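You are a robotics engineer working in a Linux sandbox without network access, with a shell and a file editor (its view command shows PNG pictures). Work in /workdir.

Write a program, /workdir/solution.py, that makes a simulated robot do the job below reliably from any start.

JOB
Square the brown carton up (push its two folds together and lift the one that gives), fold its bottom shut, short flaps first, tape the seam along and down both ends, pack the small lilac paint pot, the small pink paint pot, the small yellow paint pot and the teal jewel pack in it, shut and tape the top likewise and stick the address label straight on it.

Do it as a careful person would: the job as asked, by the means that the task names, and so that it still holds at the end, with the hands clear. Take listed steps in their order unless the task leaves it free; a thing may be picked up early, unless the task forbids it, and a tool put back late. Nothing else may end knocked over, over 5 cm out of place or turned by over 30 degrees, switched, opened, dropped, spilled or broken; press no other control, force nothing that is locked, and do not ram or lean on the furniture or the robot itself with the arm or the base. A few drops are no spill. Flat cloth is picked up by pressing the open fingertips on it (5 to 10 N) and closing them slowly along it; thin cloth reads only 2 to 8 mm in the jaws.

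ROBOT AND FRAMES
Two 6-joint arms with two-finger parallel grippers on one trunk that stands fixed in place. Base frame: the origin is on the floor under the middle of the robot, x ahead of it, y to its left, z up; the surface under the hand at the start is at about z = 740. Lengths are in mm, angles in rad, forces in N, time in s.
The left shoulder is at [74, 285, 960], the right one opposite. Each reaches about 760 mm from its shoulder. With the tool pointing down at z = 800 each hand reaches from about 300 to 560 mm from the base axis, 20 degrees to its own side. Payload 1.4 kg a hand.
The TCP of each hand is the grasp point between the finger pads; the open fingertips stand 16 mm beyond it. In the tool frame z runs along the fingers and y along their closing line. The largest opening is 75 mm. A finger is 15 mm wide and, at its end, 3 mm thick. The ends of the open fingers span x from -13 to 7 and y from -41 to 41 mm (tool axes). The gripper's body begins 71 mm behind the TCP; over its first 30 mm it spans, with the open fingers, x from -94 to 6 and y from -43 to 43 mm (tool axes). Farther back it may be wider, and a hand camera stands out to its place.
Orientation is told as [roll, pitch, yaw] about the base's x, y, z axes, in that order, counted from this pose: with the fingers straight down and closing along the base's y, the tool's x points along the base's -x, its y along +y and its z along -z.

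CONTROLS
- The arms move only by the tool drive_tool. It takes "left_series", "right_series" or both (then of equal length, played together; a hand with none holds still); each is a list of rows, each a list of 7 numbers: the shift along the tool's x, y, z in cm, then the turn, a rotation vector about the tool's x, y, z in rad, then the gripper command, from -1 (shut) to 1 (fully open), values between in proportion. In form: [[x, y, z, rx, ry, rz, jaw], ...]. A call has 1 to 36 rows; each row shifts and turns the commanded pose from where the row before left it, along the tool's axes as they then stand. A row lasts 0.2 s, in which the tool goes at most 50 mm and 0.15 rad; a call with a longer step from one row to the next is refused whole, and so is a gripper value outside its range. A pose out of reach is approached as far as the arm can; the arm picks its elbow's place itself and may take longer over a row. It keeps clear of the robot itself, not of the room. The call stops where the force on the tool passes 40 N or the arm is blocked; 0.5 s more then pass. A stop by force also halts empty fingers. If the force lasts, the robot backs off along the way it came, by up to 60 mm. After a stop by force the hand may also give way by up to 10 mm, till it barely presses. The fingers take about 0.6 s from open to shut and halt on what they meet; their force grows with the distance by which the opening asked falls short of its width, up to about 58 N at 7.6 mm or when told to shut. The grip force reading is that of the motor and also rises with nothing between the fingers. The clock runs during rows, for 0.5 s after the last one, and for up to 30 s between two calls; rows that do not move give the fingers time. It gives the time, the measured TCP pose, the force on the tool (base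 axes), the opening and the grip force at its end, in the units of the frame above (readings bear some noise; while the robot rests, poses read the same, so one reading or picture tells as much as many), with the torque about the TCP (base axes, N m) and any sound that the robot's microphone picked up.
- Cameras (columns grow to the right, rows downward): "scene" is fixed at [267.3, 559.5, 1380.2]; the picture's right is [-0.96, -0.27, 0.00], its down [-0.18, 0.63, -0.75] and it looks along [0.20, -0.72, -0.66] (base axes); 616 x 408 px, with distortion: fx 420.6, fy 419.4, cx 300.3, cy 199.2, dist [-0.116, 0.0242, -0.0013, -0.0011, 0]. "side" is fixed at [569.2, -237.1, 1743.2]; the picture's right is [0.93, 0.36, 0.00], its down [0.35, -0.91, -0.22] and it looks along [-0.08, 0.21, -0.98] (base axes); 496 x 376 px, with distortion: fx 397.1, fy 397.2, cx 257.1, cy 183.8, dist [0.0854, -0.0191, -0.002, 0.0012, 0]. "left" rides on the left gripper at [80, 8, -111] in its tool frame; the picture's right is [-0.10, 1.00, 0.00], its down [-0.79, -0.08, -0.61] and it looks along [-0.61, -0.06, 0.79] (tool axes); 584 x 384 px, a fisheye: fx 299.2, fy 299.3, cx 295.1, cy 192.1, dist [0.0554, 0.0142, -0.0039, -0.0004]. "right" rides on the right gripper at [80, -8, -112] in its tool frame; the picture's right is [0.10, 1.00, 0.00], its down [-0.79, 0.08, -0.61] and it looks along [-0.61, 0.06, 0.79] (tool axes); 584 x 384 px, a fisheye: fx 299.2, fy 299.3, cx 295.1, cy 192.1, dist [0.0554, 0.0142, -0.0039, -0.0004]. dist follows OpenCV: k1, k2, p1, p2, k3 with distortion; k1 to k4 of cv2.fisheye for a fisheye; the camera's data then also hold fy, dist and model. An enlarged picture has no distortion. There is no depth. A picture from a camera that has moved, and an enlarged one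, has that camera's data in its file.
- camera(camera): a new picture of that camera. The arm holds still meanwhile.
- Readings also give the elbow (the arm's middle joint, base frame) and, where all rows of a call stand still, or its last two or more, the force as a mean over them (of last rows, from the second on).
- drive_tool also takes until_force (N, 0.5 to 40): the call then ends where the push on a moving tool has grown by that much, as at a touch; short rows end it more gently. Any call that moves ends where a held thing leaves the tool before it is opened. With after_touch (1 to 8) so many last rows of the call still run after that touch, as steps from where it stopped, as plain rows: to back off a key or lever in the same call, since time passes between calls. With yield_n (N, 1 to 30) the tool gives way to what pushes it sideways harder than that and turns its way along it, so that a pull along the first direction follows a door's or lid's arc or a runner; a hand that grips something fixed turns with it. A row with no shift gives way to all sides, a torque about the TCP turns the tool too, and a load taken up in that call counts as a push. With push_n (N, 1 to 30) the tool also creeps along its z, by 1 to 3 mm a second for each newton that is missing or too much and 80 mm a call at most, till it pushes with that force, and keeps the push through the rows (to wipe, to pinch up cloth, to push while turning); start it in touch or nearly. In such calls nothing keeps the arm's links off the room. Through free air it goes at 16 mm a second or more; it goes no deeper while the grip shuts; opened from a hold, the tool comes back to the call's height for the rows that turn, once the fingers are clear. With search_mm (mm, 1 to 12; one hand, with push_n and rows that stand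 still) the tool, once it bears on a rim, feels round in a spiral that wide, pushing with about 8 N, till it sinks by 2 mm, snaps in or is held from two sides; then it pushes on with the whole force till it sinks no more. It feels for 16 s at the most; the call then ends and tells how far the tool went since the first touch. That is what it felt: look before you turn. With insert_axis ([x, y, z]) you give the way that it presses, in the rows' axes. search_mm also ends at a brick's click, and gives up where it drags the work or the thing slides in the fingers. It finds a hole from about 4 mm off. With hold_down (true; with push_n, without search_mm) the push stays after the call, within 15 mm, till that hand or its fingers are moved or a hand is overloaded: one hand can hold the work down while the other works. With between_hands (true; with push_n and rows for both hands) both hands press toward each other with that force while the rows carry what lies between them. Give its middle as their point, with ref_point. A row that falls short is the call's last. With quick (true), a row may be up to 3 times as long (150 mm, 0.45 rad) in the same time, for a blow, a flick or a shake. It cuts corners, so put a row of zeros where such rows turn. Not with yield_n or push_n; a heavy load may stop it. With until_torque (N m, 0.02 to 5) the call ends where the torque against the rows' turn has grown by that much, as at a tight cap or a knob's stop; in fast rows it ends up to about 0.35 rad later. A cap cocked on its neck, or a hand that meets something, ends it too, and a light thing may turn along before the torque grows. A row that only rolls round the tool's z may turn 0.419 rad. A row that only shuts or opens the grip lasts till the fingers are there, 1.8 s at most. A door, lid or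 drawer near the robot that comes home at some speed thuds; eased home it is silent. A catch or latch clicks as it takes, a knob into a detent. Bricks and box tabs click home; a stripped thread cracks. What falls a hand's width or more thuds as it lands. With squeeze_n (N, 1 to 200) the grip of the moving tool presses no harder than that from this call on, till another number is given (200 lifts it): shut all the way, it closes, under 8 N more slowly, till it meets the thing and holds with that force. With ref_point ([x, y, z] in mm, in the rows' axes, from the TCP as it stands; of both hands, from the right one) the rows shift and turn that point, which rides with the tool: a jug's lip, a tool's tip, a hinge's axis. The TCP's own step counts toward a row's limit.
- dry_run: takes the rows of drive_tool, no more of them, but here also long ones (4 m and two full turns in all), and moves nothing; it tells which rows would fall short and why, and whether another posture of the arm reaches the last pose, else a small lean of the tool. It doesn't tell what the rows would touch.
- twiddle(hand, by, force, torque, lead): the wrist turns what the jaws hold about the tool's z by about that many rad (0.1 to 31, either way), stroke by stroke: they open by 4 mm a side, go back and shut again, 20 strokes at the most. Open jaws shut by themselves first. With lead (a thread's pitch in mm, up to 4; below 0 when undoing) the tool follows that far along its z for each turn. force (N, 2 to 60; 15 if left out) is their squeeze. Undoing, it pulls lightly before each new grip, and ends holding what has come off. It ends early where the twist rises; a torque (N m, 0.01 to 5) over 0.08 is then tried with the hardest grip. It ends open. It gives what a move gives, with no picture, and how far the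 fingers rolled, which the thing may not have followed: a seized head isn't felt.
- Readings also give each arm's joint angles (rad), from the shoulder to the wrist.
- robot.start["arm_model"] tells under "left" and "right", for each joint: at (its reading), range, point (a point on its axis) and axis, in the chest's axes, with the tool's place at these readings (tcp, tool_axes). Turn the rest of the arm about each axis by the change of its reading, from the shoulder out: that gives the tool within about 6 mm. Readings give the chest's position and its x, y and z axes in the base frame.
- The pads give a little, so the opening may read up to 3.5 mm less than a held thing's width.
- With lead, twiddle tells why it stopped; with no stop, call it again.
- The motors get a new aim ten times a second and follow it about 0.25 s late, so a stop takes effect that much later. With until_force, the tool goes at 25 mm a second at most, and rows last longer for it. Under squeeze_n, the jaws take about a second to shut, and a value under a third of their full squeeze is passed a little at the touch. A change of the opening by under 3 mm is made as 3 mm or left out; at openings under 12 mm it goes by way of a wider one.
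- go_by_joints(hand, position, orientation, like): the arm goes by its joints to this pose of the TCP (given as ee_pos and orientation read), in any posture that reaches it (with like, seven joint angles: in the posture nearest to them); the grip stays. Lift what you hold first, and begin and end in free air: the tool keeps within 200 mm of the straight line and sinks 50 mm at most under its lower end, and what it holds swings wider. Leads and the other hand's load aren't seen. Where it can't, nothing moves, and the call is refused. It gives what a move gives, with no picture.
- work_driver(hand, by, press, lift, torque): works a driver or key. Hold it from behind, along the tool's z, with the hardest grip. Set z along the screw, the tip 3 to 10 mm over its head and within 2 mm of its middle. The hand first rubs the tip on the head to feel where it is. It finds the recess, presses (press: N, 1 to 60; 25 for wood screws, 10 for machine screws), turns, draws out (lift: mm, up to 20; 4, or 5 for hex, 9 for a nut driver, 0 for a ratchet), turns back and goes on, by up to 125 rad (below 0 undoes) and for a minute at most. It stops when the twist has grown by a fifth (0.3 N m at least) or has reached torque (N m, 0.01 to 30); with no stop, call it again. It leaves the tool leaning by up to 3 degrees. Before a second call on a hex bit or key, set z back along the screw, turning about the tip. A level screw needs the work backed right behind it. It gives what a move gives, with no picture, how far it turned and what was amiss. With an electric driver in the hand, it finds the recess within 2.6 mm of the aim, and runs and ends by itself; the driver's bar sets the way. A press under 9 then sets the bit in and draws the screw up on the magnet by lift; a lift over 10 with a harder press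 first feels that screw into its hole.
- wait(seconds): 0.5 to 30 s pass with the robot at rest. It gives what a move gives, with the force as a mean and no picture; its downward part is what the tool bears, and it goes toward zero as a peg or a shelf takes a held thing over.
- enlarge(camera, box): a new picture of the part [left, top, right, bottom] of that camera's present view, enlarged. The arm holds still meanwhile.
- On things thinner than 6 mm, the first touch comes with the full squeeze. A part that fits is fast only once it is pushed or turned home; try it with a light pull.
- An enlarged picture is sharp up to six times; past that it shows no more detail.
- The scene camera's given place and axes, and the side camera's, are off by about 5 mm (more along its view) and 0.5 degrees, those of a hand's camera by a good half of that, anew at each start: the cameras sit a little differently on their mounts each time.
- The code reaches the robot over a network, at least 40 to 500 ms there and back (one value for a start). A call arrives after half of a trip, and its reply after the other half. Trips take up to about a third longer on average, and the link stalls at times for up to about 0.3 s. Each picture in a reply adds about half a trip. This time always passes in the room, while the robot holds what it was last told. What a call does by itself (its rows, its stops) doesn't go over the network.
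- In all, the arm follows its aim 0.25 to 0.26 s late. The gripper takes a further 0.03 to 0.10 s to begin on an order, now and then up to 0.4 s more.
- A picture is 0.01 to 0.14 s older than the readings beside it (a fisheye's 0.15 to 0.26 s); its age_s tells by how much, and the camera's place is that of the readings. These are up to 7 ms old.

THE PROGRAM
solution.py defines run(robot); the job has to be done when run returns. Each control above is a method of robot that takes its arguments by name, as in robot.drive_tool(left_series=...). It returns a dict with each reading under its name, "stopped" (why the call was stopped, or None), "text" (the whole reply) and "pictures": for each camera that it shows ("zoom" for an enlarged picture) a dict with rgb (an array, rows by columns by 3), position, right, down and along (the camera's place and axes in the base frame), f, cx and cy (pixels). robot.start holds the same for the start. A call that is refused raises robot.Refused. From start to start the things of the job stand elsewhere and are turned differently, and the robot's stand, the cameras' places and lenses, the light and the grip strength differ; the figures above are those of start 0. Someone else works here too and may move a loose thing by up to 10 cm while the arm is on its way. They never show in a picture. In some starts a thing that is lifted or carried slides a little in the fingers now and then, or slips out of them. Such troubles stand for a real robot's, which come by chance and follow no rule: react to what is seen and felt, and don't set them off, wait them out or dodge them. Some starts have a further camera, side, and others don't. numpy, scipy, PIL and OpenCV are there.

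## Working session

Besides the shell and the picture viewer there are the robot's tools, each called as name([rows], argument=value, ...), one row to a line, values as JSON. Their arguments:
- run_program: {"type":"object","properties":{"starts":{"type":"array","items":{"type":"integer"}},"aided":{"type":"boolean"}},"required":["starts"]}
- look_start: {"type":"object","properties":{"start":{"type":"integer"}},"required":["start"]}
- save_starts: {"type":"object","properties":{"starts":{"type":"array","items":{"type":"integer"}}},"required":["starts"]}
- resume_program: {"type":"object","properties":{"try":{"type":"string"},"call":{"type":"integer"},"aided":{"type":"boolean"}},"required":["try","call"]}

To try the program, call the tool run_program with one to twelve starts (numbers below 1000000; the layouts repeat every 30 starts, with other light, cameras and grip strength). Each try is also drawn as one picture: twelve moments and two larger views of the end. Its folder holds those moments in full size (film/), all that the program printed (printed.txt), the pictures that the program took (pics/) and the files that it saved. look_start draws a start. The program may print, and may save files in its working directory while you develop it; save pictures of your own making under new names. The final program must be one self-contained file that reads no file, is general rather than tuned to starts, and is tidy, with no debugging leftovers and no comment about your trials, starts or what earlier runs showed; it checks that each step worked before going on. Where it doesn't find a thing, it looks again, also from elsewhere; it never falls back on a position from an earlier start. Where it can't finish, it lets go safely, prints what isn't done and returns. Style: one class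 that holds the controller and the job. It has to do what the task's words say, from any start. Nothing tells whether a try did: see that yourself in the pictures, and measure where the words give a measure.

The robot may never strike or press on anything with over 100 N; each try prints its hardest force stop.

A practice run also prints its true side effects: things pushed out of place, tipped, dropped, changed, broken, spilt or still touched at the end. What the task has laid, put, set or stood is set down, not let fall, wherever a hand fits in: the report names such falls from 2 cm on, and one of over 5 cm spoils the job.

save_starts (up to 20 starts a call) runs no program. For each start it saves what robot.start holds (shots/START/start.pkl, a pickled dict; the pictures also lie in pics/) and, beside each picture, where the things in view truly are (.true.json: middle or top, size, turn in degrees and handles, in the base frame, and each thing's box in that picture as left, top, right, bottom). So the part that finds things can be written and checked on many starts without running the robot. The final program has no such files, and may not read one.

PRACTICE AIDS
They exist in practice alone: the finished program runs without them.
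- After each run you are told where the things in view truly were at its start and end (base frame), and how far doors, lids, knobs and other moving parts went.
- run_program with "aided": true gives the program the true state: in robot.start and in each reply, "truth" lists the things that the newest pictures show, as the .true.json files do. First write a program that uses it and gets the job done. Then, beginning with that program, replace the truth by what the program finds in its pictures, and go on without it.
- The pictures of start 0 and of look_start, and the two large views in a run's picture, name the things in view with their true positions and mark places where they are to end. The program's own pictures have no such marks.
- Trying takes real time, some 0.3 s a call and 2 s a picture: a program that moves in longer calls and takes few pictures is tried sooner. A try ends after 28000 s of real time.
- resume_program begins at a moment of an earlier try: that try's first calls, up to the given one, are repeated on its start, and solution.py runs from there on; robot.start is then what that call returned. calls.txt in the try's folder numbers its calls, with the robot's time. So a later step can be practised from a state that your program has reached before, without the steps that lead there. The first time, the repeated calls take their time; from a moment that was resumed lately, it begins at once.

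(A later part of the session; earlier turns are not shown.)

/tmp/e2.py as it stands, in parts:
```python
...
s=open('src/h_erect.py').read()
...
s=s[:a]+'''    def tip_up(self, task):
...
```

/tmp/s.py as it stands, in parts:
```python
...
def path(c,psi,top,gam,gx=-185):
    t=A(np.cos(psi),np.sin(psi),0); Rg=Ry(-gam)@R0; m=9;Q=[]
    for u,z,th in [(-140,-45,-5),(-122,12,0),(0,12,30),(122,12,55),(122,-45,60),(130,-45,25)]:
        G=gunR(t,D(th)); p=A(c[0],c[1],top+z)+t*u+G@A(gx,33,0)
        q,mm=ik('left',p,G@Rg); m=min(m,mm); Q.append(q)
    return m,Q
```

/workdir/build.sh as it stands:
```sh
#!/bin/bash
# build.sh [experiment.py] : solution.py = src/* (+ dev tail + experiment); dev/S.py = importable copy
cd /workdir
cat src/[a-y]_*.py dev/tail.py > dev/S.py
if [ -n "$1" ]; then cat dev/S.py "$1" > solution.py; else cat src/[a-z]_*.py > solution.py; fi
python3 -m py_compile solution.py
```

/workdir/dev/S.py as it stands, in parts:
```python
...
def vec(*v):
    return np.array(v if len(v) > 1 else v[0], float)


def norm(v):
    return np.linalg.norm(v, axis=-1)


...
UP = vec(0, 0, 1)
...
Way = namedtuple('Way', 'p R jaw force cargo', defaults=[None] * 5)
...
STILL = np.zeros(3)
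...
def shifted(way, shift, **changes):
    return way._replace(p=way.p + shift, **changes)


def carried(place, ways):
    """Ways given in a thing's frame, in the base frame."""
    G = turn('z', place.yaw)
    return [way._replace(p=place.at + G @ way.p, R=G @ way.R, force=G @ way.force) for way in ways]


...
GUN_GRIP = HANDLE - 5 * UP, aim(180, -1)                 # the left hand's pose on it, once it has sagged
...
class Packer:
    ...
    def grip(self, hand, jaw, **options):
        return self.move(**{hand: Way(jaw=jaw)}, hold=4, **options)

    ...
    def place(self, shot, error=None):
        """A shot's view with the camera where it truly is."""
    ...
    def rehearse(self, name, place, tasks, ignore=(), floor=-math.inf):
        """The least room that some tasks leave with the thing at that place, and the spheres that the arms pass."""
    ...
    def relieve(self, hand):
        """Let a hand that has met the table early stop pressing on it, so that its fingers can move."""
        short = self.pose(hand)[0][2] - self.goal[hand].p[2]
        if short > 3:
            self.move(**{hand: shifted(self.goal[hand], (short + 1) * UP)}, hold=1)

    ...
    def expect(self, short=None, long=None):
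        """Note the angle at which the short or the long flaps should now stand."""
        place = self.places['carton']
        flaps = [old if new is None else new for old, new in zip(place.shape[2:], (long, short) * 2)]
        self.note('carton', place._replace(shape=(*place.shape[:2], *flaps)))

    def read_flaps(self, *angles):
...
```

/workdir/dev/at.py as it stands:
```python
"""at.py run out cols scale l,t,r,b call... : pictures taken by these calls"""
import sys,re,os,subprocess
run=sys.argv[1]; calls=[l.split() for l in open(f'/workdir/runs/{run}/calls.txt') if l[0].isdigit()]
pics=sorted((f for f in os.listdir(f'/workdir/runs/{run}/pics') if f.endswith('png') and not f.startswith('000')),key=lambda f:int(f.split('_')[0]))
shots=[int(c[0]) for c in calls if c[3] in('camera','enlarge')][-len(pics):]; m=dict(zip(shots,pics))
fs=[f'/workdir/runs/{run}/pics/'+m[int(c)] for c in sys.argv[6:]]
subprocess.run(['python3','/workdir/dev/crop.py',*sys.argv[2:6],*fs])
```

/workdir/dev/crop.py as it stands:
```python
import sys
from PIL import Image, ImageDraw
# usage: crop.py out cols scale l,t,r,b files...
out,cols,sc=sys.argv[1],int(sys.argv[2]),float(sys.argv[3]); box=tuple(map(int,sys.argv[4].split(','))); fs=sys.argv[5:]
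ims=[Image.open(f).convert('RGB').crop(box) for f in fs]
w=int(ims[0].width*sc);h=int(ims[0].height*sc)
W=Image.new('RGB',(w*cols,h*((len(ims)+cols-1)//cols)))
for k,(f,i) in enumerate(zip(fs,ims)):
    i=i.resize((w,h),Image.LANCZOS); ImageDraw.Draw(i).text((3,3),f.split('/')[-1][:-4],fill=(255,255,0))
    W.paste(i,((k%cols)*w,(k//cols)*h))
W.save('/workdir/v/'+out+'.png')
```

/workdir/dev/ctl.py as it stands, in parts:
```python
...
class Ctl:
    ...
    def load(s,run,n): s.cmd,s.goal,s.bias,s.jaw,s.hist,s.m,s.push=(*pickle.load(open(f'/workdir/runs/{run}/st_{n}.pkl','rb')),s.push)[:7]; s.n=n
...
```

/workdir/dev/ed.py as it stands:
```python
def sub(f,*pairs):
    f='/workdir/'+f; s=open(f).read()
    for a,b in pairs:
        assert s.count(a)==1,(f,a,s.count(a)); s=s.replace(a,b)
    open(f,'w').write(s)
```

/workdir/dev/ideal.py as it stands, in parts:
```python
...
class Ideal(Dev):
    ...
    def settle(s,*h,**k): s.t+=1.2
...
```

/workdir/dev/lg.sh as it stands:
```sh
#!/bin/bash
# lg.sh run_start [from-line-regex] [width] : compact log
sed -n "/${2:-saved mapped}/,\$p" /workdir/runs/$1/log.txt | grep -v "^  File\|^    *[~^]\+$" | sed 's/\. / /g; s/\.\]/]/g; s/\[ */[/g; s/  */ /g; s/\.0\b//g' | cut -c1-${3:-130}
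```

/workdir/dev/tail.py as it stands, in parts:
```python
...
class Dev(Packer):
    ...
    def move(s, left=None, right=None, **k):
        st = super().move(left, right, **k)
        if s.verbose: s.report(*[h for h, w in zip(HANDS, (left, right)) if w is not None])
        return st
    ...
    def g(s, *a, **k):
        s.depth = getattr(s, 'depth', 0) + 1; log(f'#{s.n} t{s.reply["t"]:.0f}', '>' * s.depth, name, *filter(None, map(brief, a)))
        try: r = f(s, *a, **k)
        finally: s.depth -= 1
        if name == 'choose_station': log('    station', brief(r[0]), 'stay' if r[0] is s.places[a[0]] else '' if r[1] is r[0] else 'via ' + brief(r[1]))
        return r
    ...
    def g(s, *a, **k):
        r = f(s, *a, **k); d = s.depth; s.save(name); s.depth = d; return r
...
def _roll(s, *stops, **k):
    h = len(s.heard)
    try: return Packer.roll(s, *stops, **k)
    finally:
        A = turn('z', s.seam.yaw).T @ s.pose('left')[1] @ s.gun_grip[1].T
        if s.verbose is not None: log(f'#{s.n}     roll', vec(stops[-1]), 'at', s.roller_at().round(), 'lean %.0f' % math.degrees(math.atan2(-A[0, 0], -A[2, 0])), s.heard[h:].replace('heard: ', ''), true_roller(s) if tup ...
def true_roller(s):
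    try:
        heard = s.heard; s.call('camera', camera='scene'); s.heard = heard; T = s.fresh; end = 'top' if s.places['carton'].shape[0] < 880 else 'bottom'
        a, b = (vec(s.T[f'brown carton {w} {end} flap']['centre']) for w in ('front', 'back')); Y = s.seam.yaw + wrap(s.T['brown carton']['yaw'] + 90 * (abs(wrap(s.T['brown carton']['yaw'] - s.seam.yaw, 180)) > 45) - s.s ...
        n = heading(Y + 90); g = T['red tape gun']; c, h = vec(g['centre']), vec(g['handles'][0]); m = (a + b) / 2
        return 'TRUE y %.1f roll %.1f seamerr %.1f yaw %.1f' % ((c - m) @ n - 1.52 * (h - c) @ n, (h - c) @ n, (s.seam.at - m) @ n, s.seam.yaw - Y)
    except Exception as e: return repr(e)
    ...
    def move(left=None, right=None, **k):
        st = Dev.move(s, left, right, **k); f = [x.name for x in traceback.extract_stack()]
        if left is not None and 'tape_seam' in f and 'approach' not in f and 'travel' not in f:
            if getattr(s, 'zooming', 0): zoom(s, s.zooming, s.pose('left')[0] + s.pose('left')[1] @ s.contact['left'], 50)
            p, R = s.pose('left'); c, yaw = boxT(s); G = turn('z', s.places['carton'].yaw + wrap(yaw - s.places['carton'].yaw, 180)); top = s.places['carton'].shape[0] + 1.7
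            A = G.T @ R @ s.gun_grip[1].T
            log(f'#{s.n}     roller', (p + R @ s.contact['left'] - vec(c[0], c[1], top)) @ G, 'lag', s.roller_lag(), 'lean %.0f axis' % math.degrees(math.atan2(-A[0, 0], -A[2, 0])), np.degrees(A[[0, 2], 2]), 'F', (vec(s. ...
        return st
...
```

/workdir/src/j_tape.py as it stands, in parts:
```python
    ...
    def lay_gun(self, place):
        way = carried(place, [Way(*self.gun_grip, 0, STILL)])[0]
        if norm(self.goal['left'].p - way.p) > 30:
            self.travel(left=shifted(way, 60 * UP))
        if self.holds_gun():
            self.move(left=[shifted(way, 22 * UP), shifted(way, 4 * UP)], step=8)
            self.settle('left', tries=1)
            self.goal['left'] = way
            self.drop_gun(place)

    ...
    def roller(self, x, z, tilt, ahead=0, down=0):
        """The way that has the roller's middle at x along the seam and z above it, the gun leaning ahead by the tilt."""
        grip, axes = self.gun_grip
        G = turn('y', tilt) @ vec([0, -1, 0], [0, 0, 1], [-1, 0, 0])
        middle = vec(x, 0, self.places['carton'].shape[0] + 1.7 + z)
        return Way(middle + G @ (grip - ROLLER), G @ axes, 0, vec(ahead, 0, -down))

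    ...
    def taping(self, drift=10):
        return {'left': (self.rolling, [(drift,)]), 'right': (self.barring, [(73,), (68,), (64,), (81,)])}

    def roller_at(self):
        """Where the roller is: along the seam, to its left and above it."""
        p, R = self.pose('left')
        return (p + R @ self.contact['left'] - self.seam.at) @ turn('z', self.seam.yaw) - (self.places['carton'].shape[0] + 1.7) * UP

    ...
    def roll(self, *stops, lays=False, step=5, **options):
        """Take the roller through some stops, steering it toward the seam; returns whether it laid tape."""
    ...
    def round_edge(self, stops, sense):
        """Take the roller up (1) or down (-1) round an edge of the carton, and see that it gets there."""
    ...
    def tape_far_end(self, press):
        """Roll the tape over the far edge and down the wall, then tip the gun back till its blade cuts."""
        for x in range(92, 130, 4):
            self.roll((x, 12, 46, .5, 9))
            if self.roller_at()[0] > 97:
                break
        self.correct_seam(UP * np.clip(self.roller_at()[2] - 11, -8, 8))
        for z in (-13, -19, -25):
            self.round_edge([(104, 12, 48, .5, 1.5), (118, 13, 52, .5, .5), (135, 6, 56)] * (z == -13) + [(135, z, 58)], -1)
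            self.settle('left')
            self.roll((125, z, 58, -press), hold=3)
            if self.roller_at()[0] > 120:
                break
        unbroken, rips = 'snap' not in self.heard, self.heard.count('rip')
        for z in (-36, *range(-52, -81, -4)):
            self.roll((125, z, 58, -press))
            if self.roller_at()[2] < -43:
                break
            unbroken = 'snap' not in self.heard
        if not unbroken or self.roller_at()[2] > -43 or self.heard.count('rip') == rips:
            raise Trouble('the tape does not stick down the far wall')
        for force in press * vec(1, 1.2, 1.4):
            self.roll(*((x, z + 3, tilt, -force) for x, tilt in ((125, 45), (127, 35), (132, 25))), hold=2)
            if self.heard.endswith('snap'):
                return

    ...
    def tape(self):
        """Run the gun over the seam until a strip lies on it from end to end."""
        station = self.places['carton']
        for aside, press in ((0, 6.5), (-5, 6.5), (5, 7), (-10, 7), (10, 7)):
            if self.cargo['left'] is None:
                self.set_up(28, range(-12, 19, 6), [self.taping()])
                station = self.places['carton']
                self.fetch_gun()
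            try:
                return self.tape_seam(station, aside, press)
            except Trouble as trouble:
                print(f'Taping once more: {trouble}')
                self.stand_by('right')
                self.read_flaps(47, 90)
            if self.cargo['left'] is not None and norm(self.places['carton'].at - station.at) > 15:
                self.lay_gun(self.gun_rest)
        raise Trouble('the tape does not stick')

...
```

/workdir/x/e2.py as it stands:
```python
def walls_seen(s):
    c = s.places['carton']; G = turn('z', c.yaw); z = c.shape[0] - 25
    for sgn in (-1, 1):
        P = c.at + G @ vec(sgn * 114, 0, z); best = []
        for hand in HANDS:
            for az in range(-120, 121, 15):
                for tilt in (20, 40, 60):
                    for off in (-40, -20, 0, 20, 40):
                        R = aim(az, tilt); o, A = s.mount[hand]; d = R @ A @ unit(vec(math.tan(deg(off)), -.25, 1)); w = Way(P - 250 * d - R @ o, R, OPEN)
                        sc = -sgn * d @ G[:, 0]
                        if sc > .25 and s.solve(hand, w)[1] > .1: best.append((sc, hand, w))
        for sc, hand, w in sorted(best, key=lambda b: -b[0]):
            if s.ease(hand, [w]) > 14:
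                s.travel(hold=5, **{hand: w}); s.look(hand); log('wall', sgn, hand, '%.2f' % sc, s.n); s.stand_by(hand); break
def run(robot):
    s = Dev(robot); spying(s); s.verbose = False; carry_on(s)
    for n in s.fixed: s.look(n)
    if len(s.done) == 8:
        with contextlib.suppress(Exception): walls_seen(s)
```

```bash
cd /workdir && dev/lg.sh 099_start41 '.' 150 | awk '/> tape$/{exit} 1' | grep -E '> (spread|fold)|leg [23]|saw|note' -A1 | grep -E '> (spread|fold)|leg [23]|T:|note' | uniq -f1 | sed 's/ w0//g; s/bb=90 //; s/fb=90 //' | head -44; dev/lg.sh 099_start41 '> tape$' 150 | grep -E 'TRUE|!!|note: .[a-z]|saw carton|>>> (bring|tape_seam|lay)|station|\[125|\[132' | cut -c1-120 | head -50
```

```text
#663 t1035 >> fold_shorts
#663 t1035 >>> spread
#669 T: lb=90 rb=90 bt=6 ([384, -55, 748], -130) 90
#673 leg 2 l err [-2 -2 1] F [-8 6 3] r err [3 1 1] F [9 -5 -1] 
#674 T: lb=90 rb=90 bt=6 ([384, -54, 748], -130) 90
#675 leg 3 l err [4 9 -4] F [-6 4 -1] r err [-8 5 0] F [6 -5 -3] 
#676 T: lb=89 rb=89 bt=6 ([401, 9, 748], -163) 90
#682 T: lb=89 rb=89 bt=6 ([402, 8, 748], -161) 90
#688 T: bt=6 ([402, 8, 748], -161) 90
#693 leg 2 l err [1 1 1] F [1 -2 12] r err [-4 0 -2] F [0 1 15] 
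#694 T: bt=7 ([402, 8, 748], -161) 90
#695 leg 3 l err [1 2 3] F [1 -4 11] r err [-6 3 -1] F [-4 2 13] 
#696 T: bt=-11 ft=-10 ([402, 8, 748], -161) 90
#704 T: rb=89 ([402, 8, 748], -161) 90
#710 T: lb=89 rb=89 ([402, 8, 748], -161) 90
#714 leg 2 l err [2 1 0] F [-5 7 2] r err [4 -0 3] F [2 -7 3] w1 
#715 T: lb=89 rb=89 ([404, 8, 748], -160) 90
#716 leg 3 l err [-4 -11 7] F [-4 4 -3] r err [6 3 4] F [-2 -0 2] w1 
#717 T: lb=89 rb=89 ([407, 5, 748], -113) 90
#723 T: lb=89 rb=89 ([406, 5, 748], -114) 90
#729 T: lb=89 rb=89 ([406, 5, 748], -114) 90
#733 leg 2 l err [0 3 -0] F [7 8 0] r err [4 -1 4] F [-8 -13 6] w1 
#734 T: lb=89 rb=89 ([407, 7, 748], -114) 90
#735 leg 3 l err [-13 1 -2] F [4 7 -2] r err [14 -0 5] F [-4 -4 2] w1 
#736 T: lb=89 rb=89 ([410, 2, 748], -86) 90
#748 T: lb=89 rb=89 ([410, 2, 748], -86) 90
#752 leg 2 l err [2 -6 3] F [-2 2 2] r err [10 5 7] F [-2 -5 3] w1 
#753 T: lb=89 rb=89 lt=38 rt=35 ([419, 3, 748], -84) 90
#754 leg 3 l err [-7 15 -7] F [-4 0 1] r err [-3 -13 -7] F [-2 -2 0] w1 
#755 T: lb=89 rb=89 lt=166 rt=162 ([419, 3, 748], -84) 90
#761 T: rb=89 lt=94 rt=92 ([419, 3, 748], -84) 90
#761 t1164 >> fold_longs 0
#767 T: rb=89 lt=94 rt=92 ([419, 3, 748], -84) 90
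#771 leg 2 l err [-2 1 0] F [-6 8 4] r err [1 -0 0] F [2 -6 4] w1 
#772 T: rb=89 lt=94 rt=92 ([419, 5, 748], -84) 90
#773 leg 3 l err [6 1 2] F [-5 3 1] r err [-3 7 1] F [1 -1 -2] w1 
#774 T: rb=89 lt=94 rt=92 ([410, 27, 748], -136) 90
#780 T: rb=89 lt=94 rt=92 ([409, 27, 748], -135) 90
#790 leg 2 l err [-2 -2 2] F [-8 9 4] r err [1 -3 -3] F [10 -4 -1] w1 
#791 T: rb=89 lt=94 rt=92 ([409, 27, 748], -135) 90
#792 leg 3 l err [2 8 -1] F [-5 4 4] r err [-13 1 -3] F [6 -5 -2] w1 
#793 T: rb=89 lt=94 rt=92 ([398, 37, 748], -159) 90
#799 T: rb=89 lt=94 rt=92 ([398, 36, 748], -159) 90
#810 leg 2 l err [1 1 2] F [1 0 12] r err [-6 2 -2] F [-0 -2 13] w1 
#821 t1249 >>> choose_station carton (400 2 28°) 0 70
 station (400 27 28°) 
#821 t1249 >>> bring (400 27 28°)
#827 saw carton (387 41 19°) [843 89 50 91 47 92] m0.92 err [-5.8 -0.3] -0.2°
#840 saw carton (405 29 32°) [843 89 48 91 48 92] m0.77 err [-3.3 3.9] -3.4°
#840 t1268 >>> choose_station carton (400 2 28°) 0 100
 station (405 29 32°) stay
#840 t1268 >>>> choose_station tape gun (409 463 70°) 0 70
 station (367 416 69°) stay
#854 t1292 >>> tape_seam (405 29 32°) 0 6
#861 saw carton (403 25 34°) [843 88 49 91 50 91] m0.95
#874 roll [-126 -26 13 6.5] at [-125 -2 -30] lean 12 rip TRUE y -4.5 roll 1.5 seamerr 3.9 yaw 1.1
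#880 roll [-50 12 12 0.5 12 ] at [-55 -4 12] lean 12 rip, rip TRUE y -5.3 roll 2.3 seamerr 3.9 yaw 1.1
#885 roll [76 12 46 0.5 12 ] at [80 -0 12] lean 44 rip TRUE y 2 roll 3.5 seamerr 3.9 yaw 1.1
#894 roll [125 -13 58 -6.5] at [124 -2 -9] lean 60 rip 
#895 roll [125 -36 58 -6.5] at [124 -3 -8] lean 60 TRUE y 5.4 roll 3.7 seamerr 3.6 yaw 1.1
#897 roll [125 -52 58 -6.5] at [124 -2 -8] lean 63 
#898 roll [125 -56 58 -6.5] at [124 -3 -8] lean 63 
#899 roll [125 -60 58 -6.5] at [124 -3 -8] lean 63 
#900 roll [125 -64 58 -6.5] at [124 -3 -8] lean 64 
#901 roll [125 -68 58 -6.5] at [124 -3 -8] lean 65 
#902 roll [125 -72 58 -6.5] at [124 -3 -8] lean 65 
#903 roll [125 -76 58 -6.5] at [125 -3 -9] lean 66 
#904 roll [125 -80 58 -6.5] at [124 -4 -9] lean 67 
!! tape pass failed: the tape does not stick down the far wall
#910 t1387 >>> tape_seam (405 29 32°) -5 6
#911 note: None heard: snap
!! tape pass failed: the left hand cannot get at the carton
#916 t1393 >>> tape_seam (405 29 32°) 5 7
!! tape pass failed: the left hand cannot get at the carton
#922 t1397 >>> tape_seam (405 29 32°) -10 7
!! tape pass failed: the left hand cannot get at the carton
#928 t1400 >>> tape_seam (405 29 32°) 10 7
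!! tape pass failed: the left hand cannot get at the carton
!! TROUBLE shut and tape the top Trouble('the tape does not stick') [('close', 2189), ('tape', 2179)]
#948 saw carton (403 24 33°) [843 89 88 90 86 89] m0.87
#952 t1431 >>> choose_station carton (400 2 28°) 0 70
 station (400 27 28°) 
#952 t1431 >>> bring (400 27 28°)
#958 saw carton (405 25 34°) [843 91 88 90 87 90] m0.92
#971 saw carton (400 29 23°) [843 90 86 90 86 89] m0.87
#971 t1450 >>> choose_station carton (400 2 28°) 0 100
 station (400 29 23°) stay
#971 t1450 >>>> choose_station tape gun (409 463 70°) 0 70
 station (367 416 69°) stay
#985 t1473 >>> tape_seam (400 29 23°) 0 6
#992 saw carton (397 28 24°) [843 88 84 89 82 89] m0.86
#1005 roll [-126 -26 13 6.5] at [-127 -2 -29] lean 13 rip TRUE y -5.2 roll 0.3 seamerr 3.1 yaw 1.2
#1011 roll [-50 12 12 0.5 12 ] at [-49 -6 11] lean 11 rip, rip, rip TRUE y -5.9 roll 1.1 seamerr 3.5 yaw 1.2
#1016 roll [76 12 46 0.5 12 ] at [84 -2 12] lean 43 rip TRUE y 4.8 roll 1.6 seamerr 3 yaw 1.2
```

```bash
cd /workdir && dev/lg.sh 099_start41 '> tape$' 190 | grep -E '^#(85[5-9]|86[0-9]|88[5-9]|89[0-7]|90[5-9]|91[0-6]) ' | grep -v 'T:' | grep -v 'None heard: rip$' | cut -c1-150; dev/lg.sh 099_start41 '#1016' 150 | grep -E 'roll|note: .[a-z]|!!' | head -14; grep -i force runs/099_start41/log.txt | head -3 | cut -c1-200; python3 dev/at.py 099_start41 a 2 2 150,60,470,300 895 1016
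```

```text
#857 grip [-197.8 32.8 761.7] turned [-0 6.6 0.2] centre err [-3.6 1.1 1.1]
#861 saw carton (403 25 34°) [843 88 49 91 50 91] m0.95
#862 leg 1 r err [-4 1 -4] F [0 1 2] w0 
#865 leg 2 r err [-16 2 -4] F [-1 2 20] w0 
#885 roll [76 12 46 0.5 12 ] at [80 -0 12] lean 44 rip TRUE y 2 roll 3.5 seamerr 3.9 yaw 1.1
#888 roll [92 12 46 0.5 9 ] at [93 2 11] lean 45 
#889 roll [96 12 46 0.5 9 ] at [95 2 11] lean 45 rip 
#890 roll [100 12 46 0.5 9 ] at [97 1 11] lean 45 
#891 roll [135 -13 58] at [136 2 -13] lean 56 
#894 roll [125 -13 58 -6.5] at [124 -2 -9] lean 60 rip 
#895 roll [125 -36 58 -6.5] at [124 -3 -8] lean 60 TRUE y 5.4 roll 3.7 seamerr 3.6 yaw 1.1
#897 roll [125 -52 58 -6.5] at [124 -2 -8] lean 63 
#910 t1387 >>> tape_seam (405 29 32°) -5 6
#911 note: None heard: snap
#913 grip [-197.7 33.7 762.1] turned [0 10.6 -0.4] centre err [-4 0.2 1.7]
#916 t1393 >>> tape_seam (405 29 32°) 5 7
#1016 roll [76 12 46 0.5 12 ] at [84 -2 12] lean 43 rip TRUE y 4.8 roll 1.6 seamerr 3 yaw 1.2
#1019 roll [92 12 46 0.5 9 ] at [97 1 11] lean 44 rip 
#1020 roll [96 12 46 0.5 9 ] at [99 1 11] lean 44 
#1021 roll [135 -13 58] at [134 4 -11] lean 57 
#1023 roll [125 -13 58 -6.5] at [125 2 -15] lean 59 rip 
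#1024 roll [125 -36 58 -6.5] at [125 1 -22] lean 59 rip TRUE y 7.8 roll 2.2 seamerr 3 yaw 1.2
#1026 roll [125 -52 58 -6.5] at [126 1 -36] lean 59 
#1027 roll [125 -56 58 -6.5] at [126 0 -41] lean 59 rip 
#1028 roll [125 -60 58 -6.5] at [125 -0 -44] lean 59 
#1029 roll [132 -57 25 -6.5] at [131 -1 -50] lean 26 snap, rip, snap 
#1036 note: 'stopped in row 1 (left hand): the force on the tool passed its limit at 40 N (the readings are from after the stop); the commanded pose i
#1036 note: 'stopped in row 1 (left hand): the force on the tool passed its limit at 40 N (the readings are from after the stop); the commanded pose is now the measured one' stopped in row 1 (left hanTraceback (most recent call last):
  File "/workdir/dev/at.py", line 6, in <module>
    fs=[f'/workdir/runs/{run}/pics/'+m[int(c)] for c in sys.argv[6:]]
                                     ~^^^^^^^^
KeyError: 895
```

View /workdir/v/a.png

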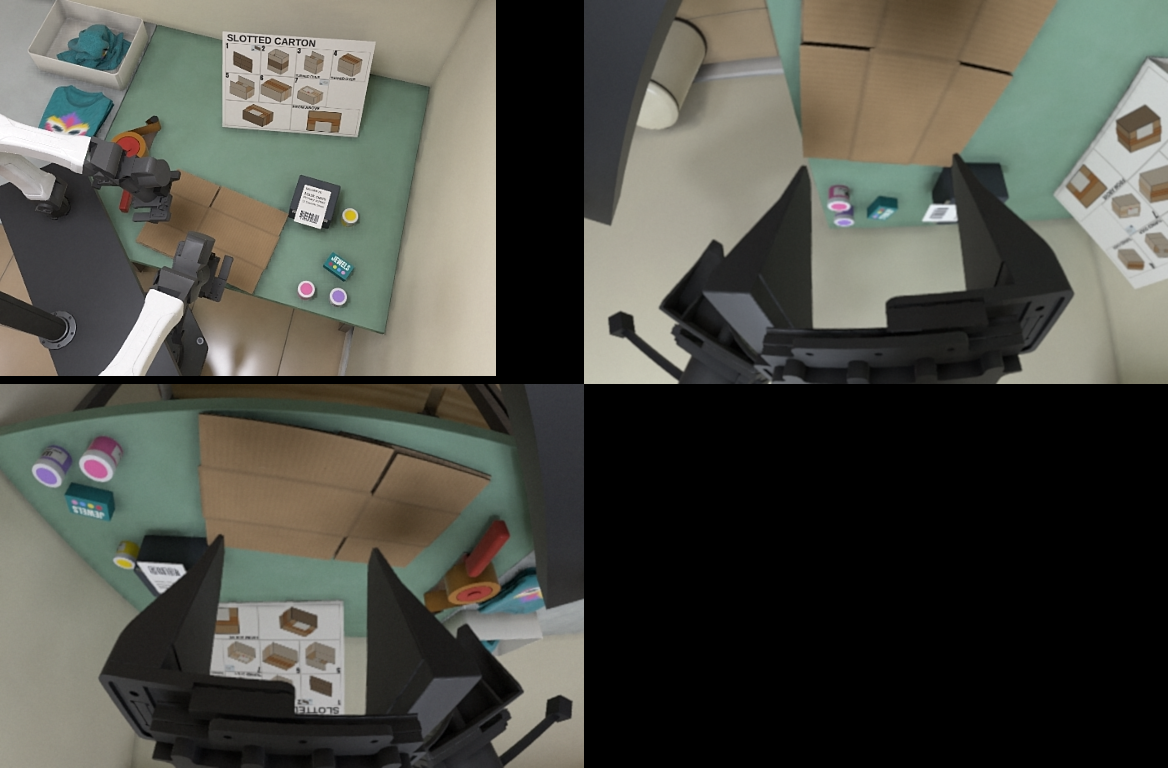

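```bash
cd /workdir && grep -E '^(89[5-7]|102[4-6]) ' runs/099_start41/calls.txt; python3 dev/at.py 099_start41 a 2 2 150,60,470,300 896 1025; dev/lg.sh 099_start41 '#1029' 150 | sed -n '2,9p' | grep -v note
```

```text
895 1365.8 s drive_tool
896 1366.0 s camera
897 1367.5 s drive_tool
1024 1543.9 s drive_tool
1025 1544.0 s camera
1026 1545.6 s drive_tool
#1032 t1566 >> lay_gun (367 416 69°)
#1037 t1578 >> inspect carton
#1043 saw carton (398 29 24°) [843 89 87 88 86 88] m0.84
#1043 T: bt=90 ft=90 lt=94 rt=96 None 90
== saved shut top at call 1043 t 1584.6
#1043 t1585 > stick_label
#1043 t1585 >> choose_station carton (400 2 25°) 0 70
```

View /workdir/v/a.png

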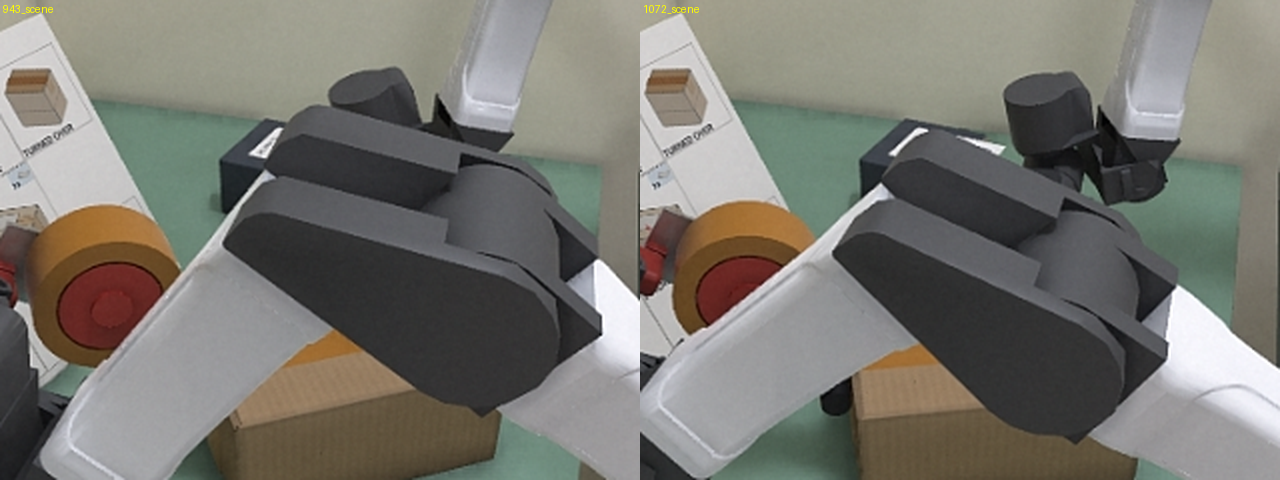

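```bash
cd /workdir && grep -E '^#98[5-9].*grip' runs/099_start41/log.txt; grep -E '^103[2-8] ' runs/099_start41/calls.txt; grep -h ' grip \[' runs/09[36]_start*/log.txt | sed 's/\[ */[/g; s/  */ /g' | awk '{print $5, $8}' | tr -d ']' | sort -n | tr '\n' ';' | cut -c1-900; cd v; python3 fin.py 099_start41; python3 -c "
import json,glob
f=sorted(glob.glob('../shots/0/pics/*side*.true.json')+glob.glob('../shots/0/*side*.true.json'))[0]
d=json.load(open(f)); d=d if isinstance(d,list) else d.get('things',d)
print([t for t in d if 'gun' in str(t)])"
```

```text
#988   grip [-198.7   34.8  760.1] turned [ 0.   5.3 -0.6] centre err [-2.7  1.5  1.6]
1032 1565.5 s drive_tool
1033 1571.8 s drive_tool
1034 1574.1 s drive_tool
1035 1575.2 s drive_tool
1036 1576.1 s drive_tool
1037 1577.8 s drive_tool
1038 1581.3 s drive_tool
749.1 0.3;750.7 -2.6;750.8 1.1;751.7 -0.1;752. [0.1;752. [0.1;752.6 1.8;752.8 1.7;752.9 3.5;753. [0.1;753.4 1.4;753.5 1.4;753.7 1.1;753.7 2.7;753.8 0.4;753.8 2.9;753.9 -0.;754.3 3.4;754.6 2.6;754.6 3.1;754.6 3.2;754.8 3.2;755.1 2.5;755.3 3.5;755.4 2.7;755.4 4.4;755.7 2.9;755.7 4.6;755.7 5.4;756. [0.;756.2 5.6;756.3 1.7;756.4 5.4;756.4 5.8;756.5 2.5;756.5 3.8;756.8 -1.1;756.8 2.1;756.8 2.5;756.8 6.;756.9 3.4;757. [0.;757.2 1.2;757.3 0.9;757.3 4.7;757.5 5.5;757.5 5.8;757.7 0.9;757.7 3.1;757.7 4.3;757.7 4.5;757.7 5.4;757.8 4.3;757.9 3.6;758.1 5.4;758.2 4.8;758.2 5.;758.3 -0.3;758.4 -0.1;758.5 5.3;758.7 5.5;758.9 4.9;758.9 5.;759. [0.;759. [0.1;759.1 0.4;759.1 3.;759.1 5.7;759.2 5.7;759.3 4.1;759.3 5.8;759.4 6.1;759.5 5.6;759.6 4.9;759.7 0.1;759.8 4.6;759.8 5.7;759.9 3.5;760. [0.1;760.1 5.5;760.1 5.7;760.2 4.6;760.3 5.7;760.4 5.1;760.6 6.1;760.8 6.8;760.9 7.;761. [0.;761. [0.;761.3 5.4;761.5
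[]
```

View /workdir/v/a.png

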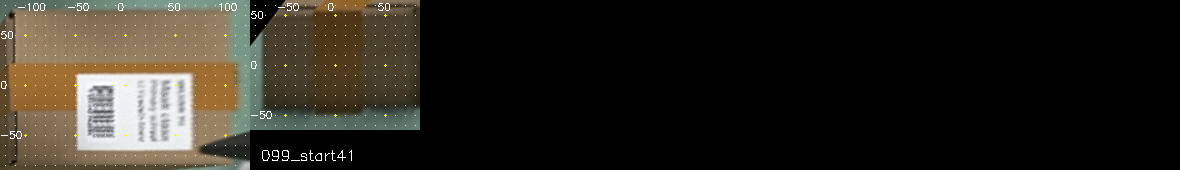

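```bash
cd /workdir && python3 - <<'E'
import sys; sys.path.insert(0,'dev')
from ed import sub
sub('src/j_tape.py',('''        way = carried(place, [Way(*self.gun_grip, 0, STILL)])[0]
''','''        grip, axes = self.gun_grip
        way = carried(place, [Way(vec(*grip[:2], max(grip[2], GUN_GRIP[0][2])), axes, 0, STILL)])[0]
'''),
('''            self.move(left=[shifted(way, 22 * UP), shifted(way, 4 * UP)], step=8)
            self.settle('left', tries=1)
            self.goal['left'] = way
''','''            self.move(left=shifted(way, 22 * UP), step=8)
            self.settle('left', tries=1)
            self.move(left=shifted(way, 2 * UP), step=6)
            self.relieve('left')
'''),
('''        for z in (-13, -19, -25):
            self.round_edge([(104, 12, 48, .5, 1.5), (118, 13, 52, .5, .5), (135, 6, 56)] * (z == -13) + [(135, z, 58)], -1)
            self.settle('left')
            self.roll((125, z, 58, -press), hold=3)
            if self.roller_at()[0] > 120:
                break
        unbroken, rips = 'snap' not in self.heard, self.heard.count('rip')
        for z in (-36, *range(-52, -81, -4)):
''','''        stops = [(104, 12, 48, .5, 1.5), (118, 13, 52, .5, .5), (135, 6, 56)]
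        for z in (-15, -21, -27):
            self.round_edge(stops + [(135, z, 58)], -1)
            self.settle('left')
            self.roll((125, z, 58, -press), hold=3)
            rips = self.heard.count('rip')
            if self.roller_at()[0] > 120:
                self.roll((125, z - 22, 58, -press))
                if self.roller_at()[2] < -14:
                    break
            stops = [(125, z, 58), (135, z, 58)]
        unbroken = 'snap' not in self.heard
        for z in range(-52, -81, -4):
'''),
('''            if self.cargo['left'] is not None and norm(self.places['carton'].at - station.at) > 15:
                self.lay_gun(self.gun_rest)
''','''            place = self.places['carton']
            if self.cargo['left'] is not None and (norm(place.at - station.at) > 15 or self.rehearse('carton', place, [self.taping(0)])[0] < 3):
                self.lay_gun(self.gun_rest)
'''))
sub('dev/tail.py',("((-126, -26), (-50, 12), (76, 12), (125, -36))","((-126, -26), (-50, 12), (76, 12), (125, -37))"),
("return 'TRUE y %.1f roll %.1f seamerr %.1f yaw %.1f' % ((c - m) @ n - 1.52 * (h - c) @ n, (h - c) @ n, (s.seam.at - m) @ n, s.seam.yaw - Y)",
 "return 'TRUE y %.1f z %.0f roll %.1f seamerr %.1f yaw %.1f' % ((c - m) @ n - 1.52 * (h - c) @ n, g['foot_top_z'][0] + 12 - m[2] - 1.7, (h - c) @ n, (s.seam.at - m) @ n, s.seam.yaw - Y)"))
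E
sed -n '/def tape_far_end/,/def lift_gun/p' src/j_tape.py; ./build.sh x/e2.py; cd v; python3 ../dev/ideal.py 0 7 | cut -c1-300
```

```text
    def tape_far_end(self, press):
        """Roll the tape over the far edge and down the wall, then tip the gun back till its blade cuts."""
        for x in range(92, 130, 4):
            self.roll((x, 12, 46, .5, 9))
            if self.roller_at()[0] > 97:
                break
        self.correct_seam(UP * np.clip(self.roller_at()[2] - 11, -8, 8))
        stops = [(104, 12, 48, .5, 1.5), (118, 13, 52, .5, .5), (135, 6, 56)]
        for z in (-15, -21, -27):
            self.round_edge(stops + [(135, z, 58)], -1)
            self.settle('left')
            self.roll((125, z, 58, -press), hold=3)
            rips = self.heard.count('rip')
            if self.roller_at()[0] > 120:
                self.roll((125, z - 22, 58, -press))
                if self.roller_at()[2] < -14:
                    break
            stops = [(125, z, 58), (135, z, 58)]
        unbroken = 'snap' not in self.heard
        for z in range(-52, -81, -4):
            self.roll((125, z, 58, -press))
            if self.roller_at()[2] < -43:
                break
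            unbroken = 'snap' not in self.heard
        if not unbroken or self.roller_at()[2] > -43 or self.heard.count('rip') == rips:
            raise Trouble('the tape does not stick down the far wall')
        for force in press * vec(1, 1.2, 1.4):
            self.roll(*((x, z + 3, tilt, -force) for x, tilt in ((125, 45), (127, 35), (132, 25))), hold=2)
            if self.heard.endswith('snap'):
                return

    def lift_gun(self):
== 0: sim 1158 cpu 38: erect(375 30 87°)14 cpu15; reloc lilac(460 -258>460 -380); reloc yellow(529 -183>440 -300); longs(400 20 28°)14; 0.8; h_gun(408 464 70°)14; pack(380 -40 35°)14; pack(380 -40 52°)14; 0.4; 0.9; horts(400 20 90°)14; longs(400 20 28°)14; 0.8
== 7: sim 1127 cpu 29: erect(375 56 103°)11 cpu4; horts(400 4 90°)14; longs(400 4 22°)14; 0.9; h_gun(408 414 78°)14; pack(380 -56 35°)14; pack(380 -56 52°)14; 0.4; 0.9; horts(400 -21 90°)14;  !fold_shorts[4] l:cmdarm-2 r:cmdarm-2; longs(400 4 22°)14; 0.9;  !draw_longs[4] l:cmdarm-1 r:cmdarm-1
```

```bash
cd /workdir && sed -i 's/for z in (-15, -21, -27):/for z in (-13, -20, -27):/' src/j_tape.py && sed -i 's/(125, -37))/(125, -35))/' dev/tail.py && ./build.sh x/e2.py && cp -r src /tmp/src_100
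```

```text
(no output)
```

run_program(starts=[20,22,23,25,27,28,29,39,40,42,44,48], aided=true)

```text
start 20: the program ran to its end; ended at 1765 s after 1174 calls; force stops 0; side effects: none; picture: runs/100_start20/film.png
truly, at the start (base frame, mm): brown carton middle [468.0, 110.0, 742.0], turned -95.0 degrees; small lilac paint pot middle [425.0, -227.0, 759.0], turned 95.0 degrees; brown carton inside top [423.0, 115.0, 818.0], turned -95.0 degrees; small pink paint pot middle [504.0, -353.0, 759.0], turned 108.0 degrees; small yellow paint pot middle [345.0, -191.0, 759.0], turned 84.0 degrees; teal jewel pack middle [366.0, -338.0, 753.0], turned -40.0 degrees; address label middle [612.0, -308.0, 815.0], turned -125.0 degrees; brown carton back bottom flap middle [365.0, -30.0, 751.0], turned to 0.0 degrees (shut 90.0, open 0.0); brown carton front bottom flap middle [379.0, 119.0, 742.0], turned to 0.0 degrees (shut 90.0, open 0.0); brown carton right bottom flap middle [365.0, -66.0, 744.0], turned to -0.0 degrees (shut 90.0, open 0.0); brown carton left bottom flap middle [386.0, 153.0, 748.0], turned to 0.0 degrees (shut 90.0, open 0.0); brown carton back wall middle [453.0, -39.0, 751.0], turned to 178.0 degrees (shut 90.0, open 0.0); brown carton left wall middle [471.0, 145.0, 748.0], turned to 2.0 degrees (shut 90.0, open 0.0); brown carton back top flap middle [542.0, -47.0, 751.0], turned to 0.0 degrees (shut 90.0, open 0.0); brown carton front top flap middle [556.0, 102.0, 742.0], turned to 0.0 degrees (shut 90.0, open 0.0); brown carton left top flap middle [556.0, 137.0, 748.0], turned to 0.0 degrees (shut 90.0, open 0.0)
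truly, at the end (base frame, mm): brown carton middle [416.0, -96.0, 792.0], turned -151.0 degrees; address label middle [394.0, -57.0, 845.0], turned -61.0 degrees; brown carton right top flap middle [312.0, -66.0, 839.0], turned to 90.0 degrees (shut 90.0, open 0.0); brown carton right wall middle [279.0, -85.0, 792.0], turned to 88.4 degrees (shut 90.0, open 0.0); red tape gun middle [480.0, 336.0, 769.0], turned 9.0 degrees; brown carton front top flap middle [397.0, -63.0, 843.0], turned to 90.3 degrees (shut 90.0, open 0.0); brown carton back wall middle [337.0, 36.0, 792.0], turned to 91.6 degrees (shut 90.0, open 0.0); brown carton back top flap middle [356.0, 2.0, 843.0], turned to 90.3 degrees (shut 90.0, open 0.0)
truly, parts that move: brown carton back bottom flap turns from 90 (shut) to 0 (open) degrees: 0 at the start, -0.3 to 90.4 on the way, 90 at the end; brown carton front bottom flap turns from 90 (shut) to 0 (open) degrees: 0 at the start, -0.7 to 90.5 on the way, 90 at the end; brown carton right bottom flap turns from 90 (shut) to 0 (open) degrees: -0 at the start, -0 to 162.7 on the way, 89.7 at the end; brown carton left bottom flap turns from 90 (shut) to 0 (open) degrees: 0 at the start, 0 to 166.1 on the way, 89.7 at the end; brown carton back wall turns from 90 (shut) to 0 (open) degrees: 178 at the start, 45 to 178 on the way, 91.6 at the end; brown carton left wall turns from 90 (shut) to 0 (open) degrees: 2 at the start, 2 to 135 on the way, 88.4 at the end; brown carton back top flap turns from 90 (shut) to 0 (open) degrees: 0 at the start, -1.3 to 90.6 on the way, 90.3 at the end; brown carton front top flap turns from 90 (shut) to 0 (open) degrees: 0 at the start, -3.7 to 90.4 on the way, 90.3 at the end
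Trying to shut and tape the top: the long flaps do not fold
The parcel is packed, taped and labelled.

start 22: the program ran to its end; ended at 1421 s after 910 calls; force stops 0; side effects: none; picture: runs/100_start22/film.png
truly, at the start (base frame, mm): brown carton middle [406.0, -51.0, 742.0], turned -81.0 degrees; small lilac paint pot middle [291.0, -332.0, 759.0], turned 138.0 degrees; brown carton inside top [362.0, -59.0, 818.0], turned -81.0 degrees; small pink paint pot middle [391.0, -459.0, 759.0], turned -128.0 degrees; small yellow paint pot middle [410.0, -371.0, 759.0], turned 48.0 degrees; teal jewel pack middle [271.0, -424.0, 753.0], turned -109.0 degrees; address label middle [574.0, -350.0, 815.0], turned -90.0 degrees; brown carton left bottom flap middle [316.0, -30.0, 748.0], turned to 0.0 degrees (shut 90.0, open 0.0); brown carton front bottom flap middle [318.0, -66.0, 742.0], turned to 0.0 degrees (shut 90.0, open 0.0); brown carton left wall middle [400.0, -17.0, 748.0], turned to 2.0 degrees (shut 90.0, open 0.0); brown carton back bottom flap middle [342.0, -214.0, 751.0], turned to 0.0 degrees (shut 90.0, open 0.0); brown carton left top flap middle [484.0, -3.0, 748.0], turned to 0.0 degrees (shut 90.0, open 0.0); brown carton front top flap middle [493.0, -37.0, 742.0], turned to 0.0 degrees (shut 90.0, open 0.0); brown carton back wall middle [430.0, -199.0, 751.0], turned to 178.0 degrees (shut 90.0, open 0.0); brown carton back top flap middle [517.0, -185.0, 751.0], turned to 0.0 degrees (shut 90.0, open 0.0); red tape gun middle [387.0, 277.0, 769.0], turned 8.0 degrees
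truly, at the end (base frame, mm): brown carton middle [434.0, -53.0, 792.0], turned -156.0 degrees; address label middle [415.0, -14.0, 845.0], turned -66.0 degrees; red tape gun middle [387.0, 278.0, 769.0], turned 9.0 degrees; brown carton back wall middle [367.0, 85.0, 792.0], turned to 92.3 degrees (shut 90.0, open 0.0); brown carton back top flap middle [382.0, 50.0, 843.0], turned to 90.2 degrees (shut 90.0, open 0.0); brown carton right wall middle [298.0, -29.0, 792.0], turned to 87.7 degrees (shut 90.0, open 0.0); brown carton right top flap middle [332.0, -12.0, 839.0], turned to 89.9 degrees (shut 90.0, open 0.0); folded teal t-shirt middle [563.0, 496.0, 771.0], turned -89.0 degrees
truly, parts that move: brown carton left bottom flap turns from 90 (shut) to 0 (open) degrees: 0 at the start, 0 to 166.2 on the way, 89.7 at the end; brown carton front bottom flap turns from 90 (shut) to 0 (open) degrees: 0 at the start, -2.7 to 90.5 on the way, 90 at the end; brown carton left wall turns from 90 (shut) to 0 (open) degrees: 2 at the start, 2 to 135 on the way, 87.7 at the end; brown carton back bottom flap turns from 90 (shut) to 0 (open) degrees: 0 at the start, -3 to 90.4 on the way, 90 at the end; brown carton left top flap turns from 90 (shut) to 0 (open) degrees: 0 at the start, -1.3 to 167.5 on the way, 95.2 at the end; brown carton front top flap turns from 90 (shut) to 0 (open) degrees: 0 at the start, 0 to 90.1 on the way, 90.1 at the end; brown carton back wall turns from 90 (shut) to 0 (open) degrees: 178 at the start, 45 to 178 on the way, 92.3 at the end; brown carton back top flap turns from 90 (shut) to 0 (open) degrees: 0 at the start, -1.2 to 90.4 on the way, 90.2 at the end
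The parcel is packed, taped and labelled.

start 23: the program ran to its end; ended at 1921 s after 1058 calls; force stops 0; side effects: none; picture: runs/100_start23/film.png
truly, at the start (base frame, mm): brown carton middle [502.0, 52.0, 742.0], turned -85.0 degrees; small lilac paint pot middle [349.0, -264.0, 759.0], turned 151.0 degrees; brown carton inside top [458.0, 48.0, 818.0], turned -85.0 degrees; small pink paint pot middle [428.0, -306.0, 759.0], turned -83.0 degrees; small yellow paint pot middle [345.0, -174.0, 759.0], turned 159.0 degrees; teal jewel pack middle [411.0, -447.0, 753.0], turned 169.0 degrees; address label middle [644.0, -280.0, 815.0], turned -97.0 degrees; brown carton front bottom flap middle [414.0, 45.0, 742.0], turned to 0.0 degrees (shut 90.0, open 0.0); brown carton left bottom flap middle [415.0, 80.0, 748.0], turned to 0.0 degrees (shut 90.0, open 0.0); brown carton back bottom flap middle [426.0, -105.0, 751.0], turned to 0.0 degrees (shut 90.0, open 0.0); brown carton left wall middle [499.0, 87.0, 748.0], turned to 2.0 degrees (shut 90.0, open 0.0); brown carton back wall middle [514.0, -98.0, 751.0], turned to 178.0 degrees (shut 90.0, open 0.0); brown carton left top flap middle [584.0, 94.0, 748.0], turned to 0.0 degrees (shut 90.0, open 0.0); brown carton front top flap middle [591.0, 59.0, 742.0], turned to 0.0 degrees (shut 90.0, open 0.0); brown carton back top flap middle [603.0, -91.0, 751.0], turned to 0.0 degrees (shut 90.0, open 0.0); red tape gun middle [502.0, 270.0, 769.0], turned 10.0 degrees
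truly, at the end (base frame, mm): brown carton middle [457.0, -53.0, 792.0], turned -159.0 degrees; address label middle [443.0, -10.0, 845.0], turned -69.0 degrees; red tape gun middle [499.0, 269.0, 769.0], turned 9.0 degrees; brown carton back wall middle [397.0, 89.0, 792.0], turned to 92.1 degrees (shut 90.0, open 0.0); brown carton back top flap middle [411.0, 53.0, 843.0], turned to 90.2 degrees (shut 90.0, open 0.0); brown carton right wall middle [323.0, -22.0, 792.0], turned to 87.9 degrees (shut 90.0, open 0.0); brown carton right top flap middle [358.0, -7.0, 839.0], turned to 90.9 degrees (shut 90.0, open 0.0)
truly, parts that move: brown carton front bottom flap turns from 90 (shut) to 0 (open) degrees: 0 at the start, -1.5 to 90.5 on the way, 90 at the end; brown carton left bottom flap turns from 90 (shut) to 0 (open) degrees: 0 at the start, 0 to 165.8 on the way, 89.7 at the end; brown carton back bottom flap turns from 90 (shut) to 0 (open) degrees: 0 at the start, -1.5 to 90.4 on the way, 90 at the end; brown carton left wall turns from 90 (shut) to 0 (open) degrees: 2 at the start, 2 to 135 on the way, 87.9 at the end; brown carton back wall turns from 90 (shut) to 0 (open) degrees: 178 at the start, 45 to 178 on the way, 92.1 at the end; brown carton left top flap turns from 90 (shut) to 0 (open) degrees: 0 at the start, -2.9 to 149.1 on the way, 89.9 at the end; brown carton front top flap turns from 90 (shut) to 0 (open) degrees: 0 at the start, -0.4 to 90.3 on the way, 90.2 at the end; brown carton back top flap turns from 90 (shut) to 0 (open) degrees: 0 at the start, -2.1 to 90.4 on the way, 90.2 at the end
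The parcel is packed, taped and labelled.

start 25: the program ran to its end; ended at 1806 s after 990 calls; force stops 0; side effects: none; picture: runs/100_start25/film.png
truly, at the start (base frame, mm): brown carton middle [389.0, -7.0, 742.0], turned -69.0 degrees; small lilac paint pot middle [301.0, -415.0, 759.0], turned 73.0 degrees; brown carton inside top [347.0, -23.0, 818.0], turned -69.0 degrees; small pink paint pot middle [399.0, -348.0, 759.0], turned -81.0 degrees; small yellow paint pot middle [221.0, -325.0, 759.0], turned -112.0 degrees; teal jewel pack middle [221.0, -170.0, 753.0], turned -29.0 degrees; address label middle [503.0, -323.0, 815.0], turned -115.0 degrees; brown carton left bottom flap middle [297.0, -5.0, 748.0], turned to 0.0 degrees (shut 90.0, open 0.0); brown carton front bottom flap middle [306.0, -39.0, 742.0], turned to 0.0 degrees (shut 90.0, open 0.0); brown carton left wall middle [376.0, 26.0, 748.0], turned to 2.0 degrees (shut 90.0, open 0.0); brown carton back bottom flap middle [360.0, -179.0, 751.0], turned to 0.0 degrees (shut 90.0, open 0.0); brown carton back wall middle [443.0, -147.0, 751.0], turned to 178.0 degrees (shut 90.0, open 0.0); brown carton left top flap middle [455.0, 56.0, 748.0], turned to 0.0 degrees (shut 90.0, open 0.0); brown carton front top flap middle [471.0, 25.0, 742.0], turned to 0.0 degrees (shut 90.0, open 0.0); label feeder middle [526.0, -334.0, 777.0], turned -115.0 degrees; brown carton back top flap middle [526.0, -115.0, 751.0], turned to 0.0 degrees (shut 90.0, open 0.0)
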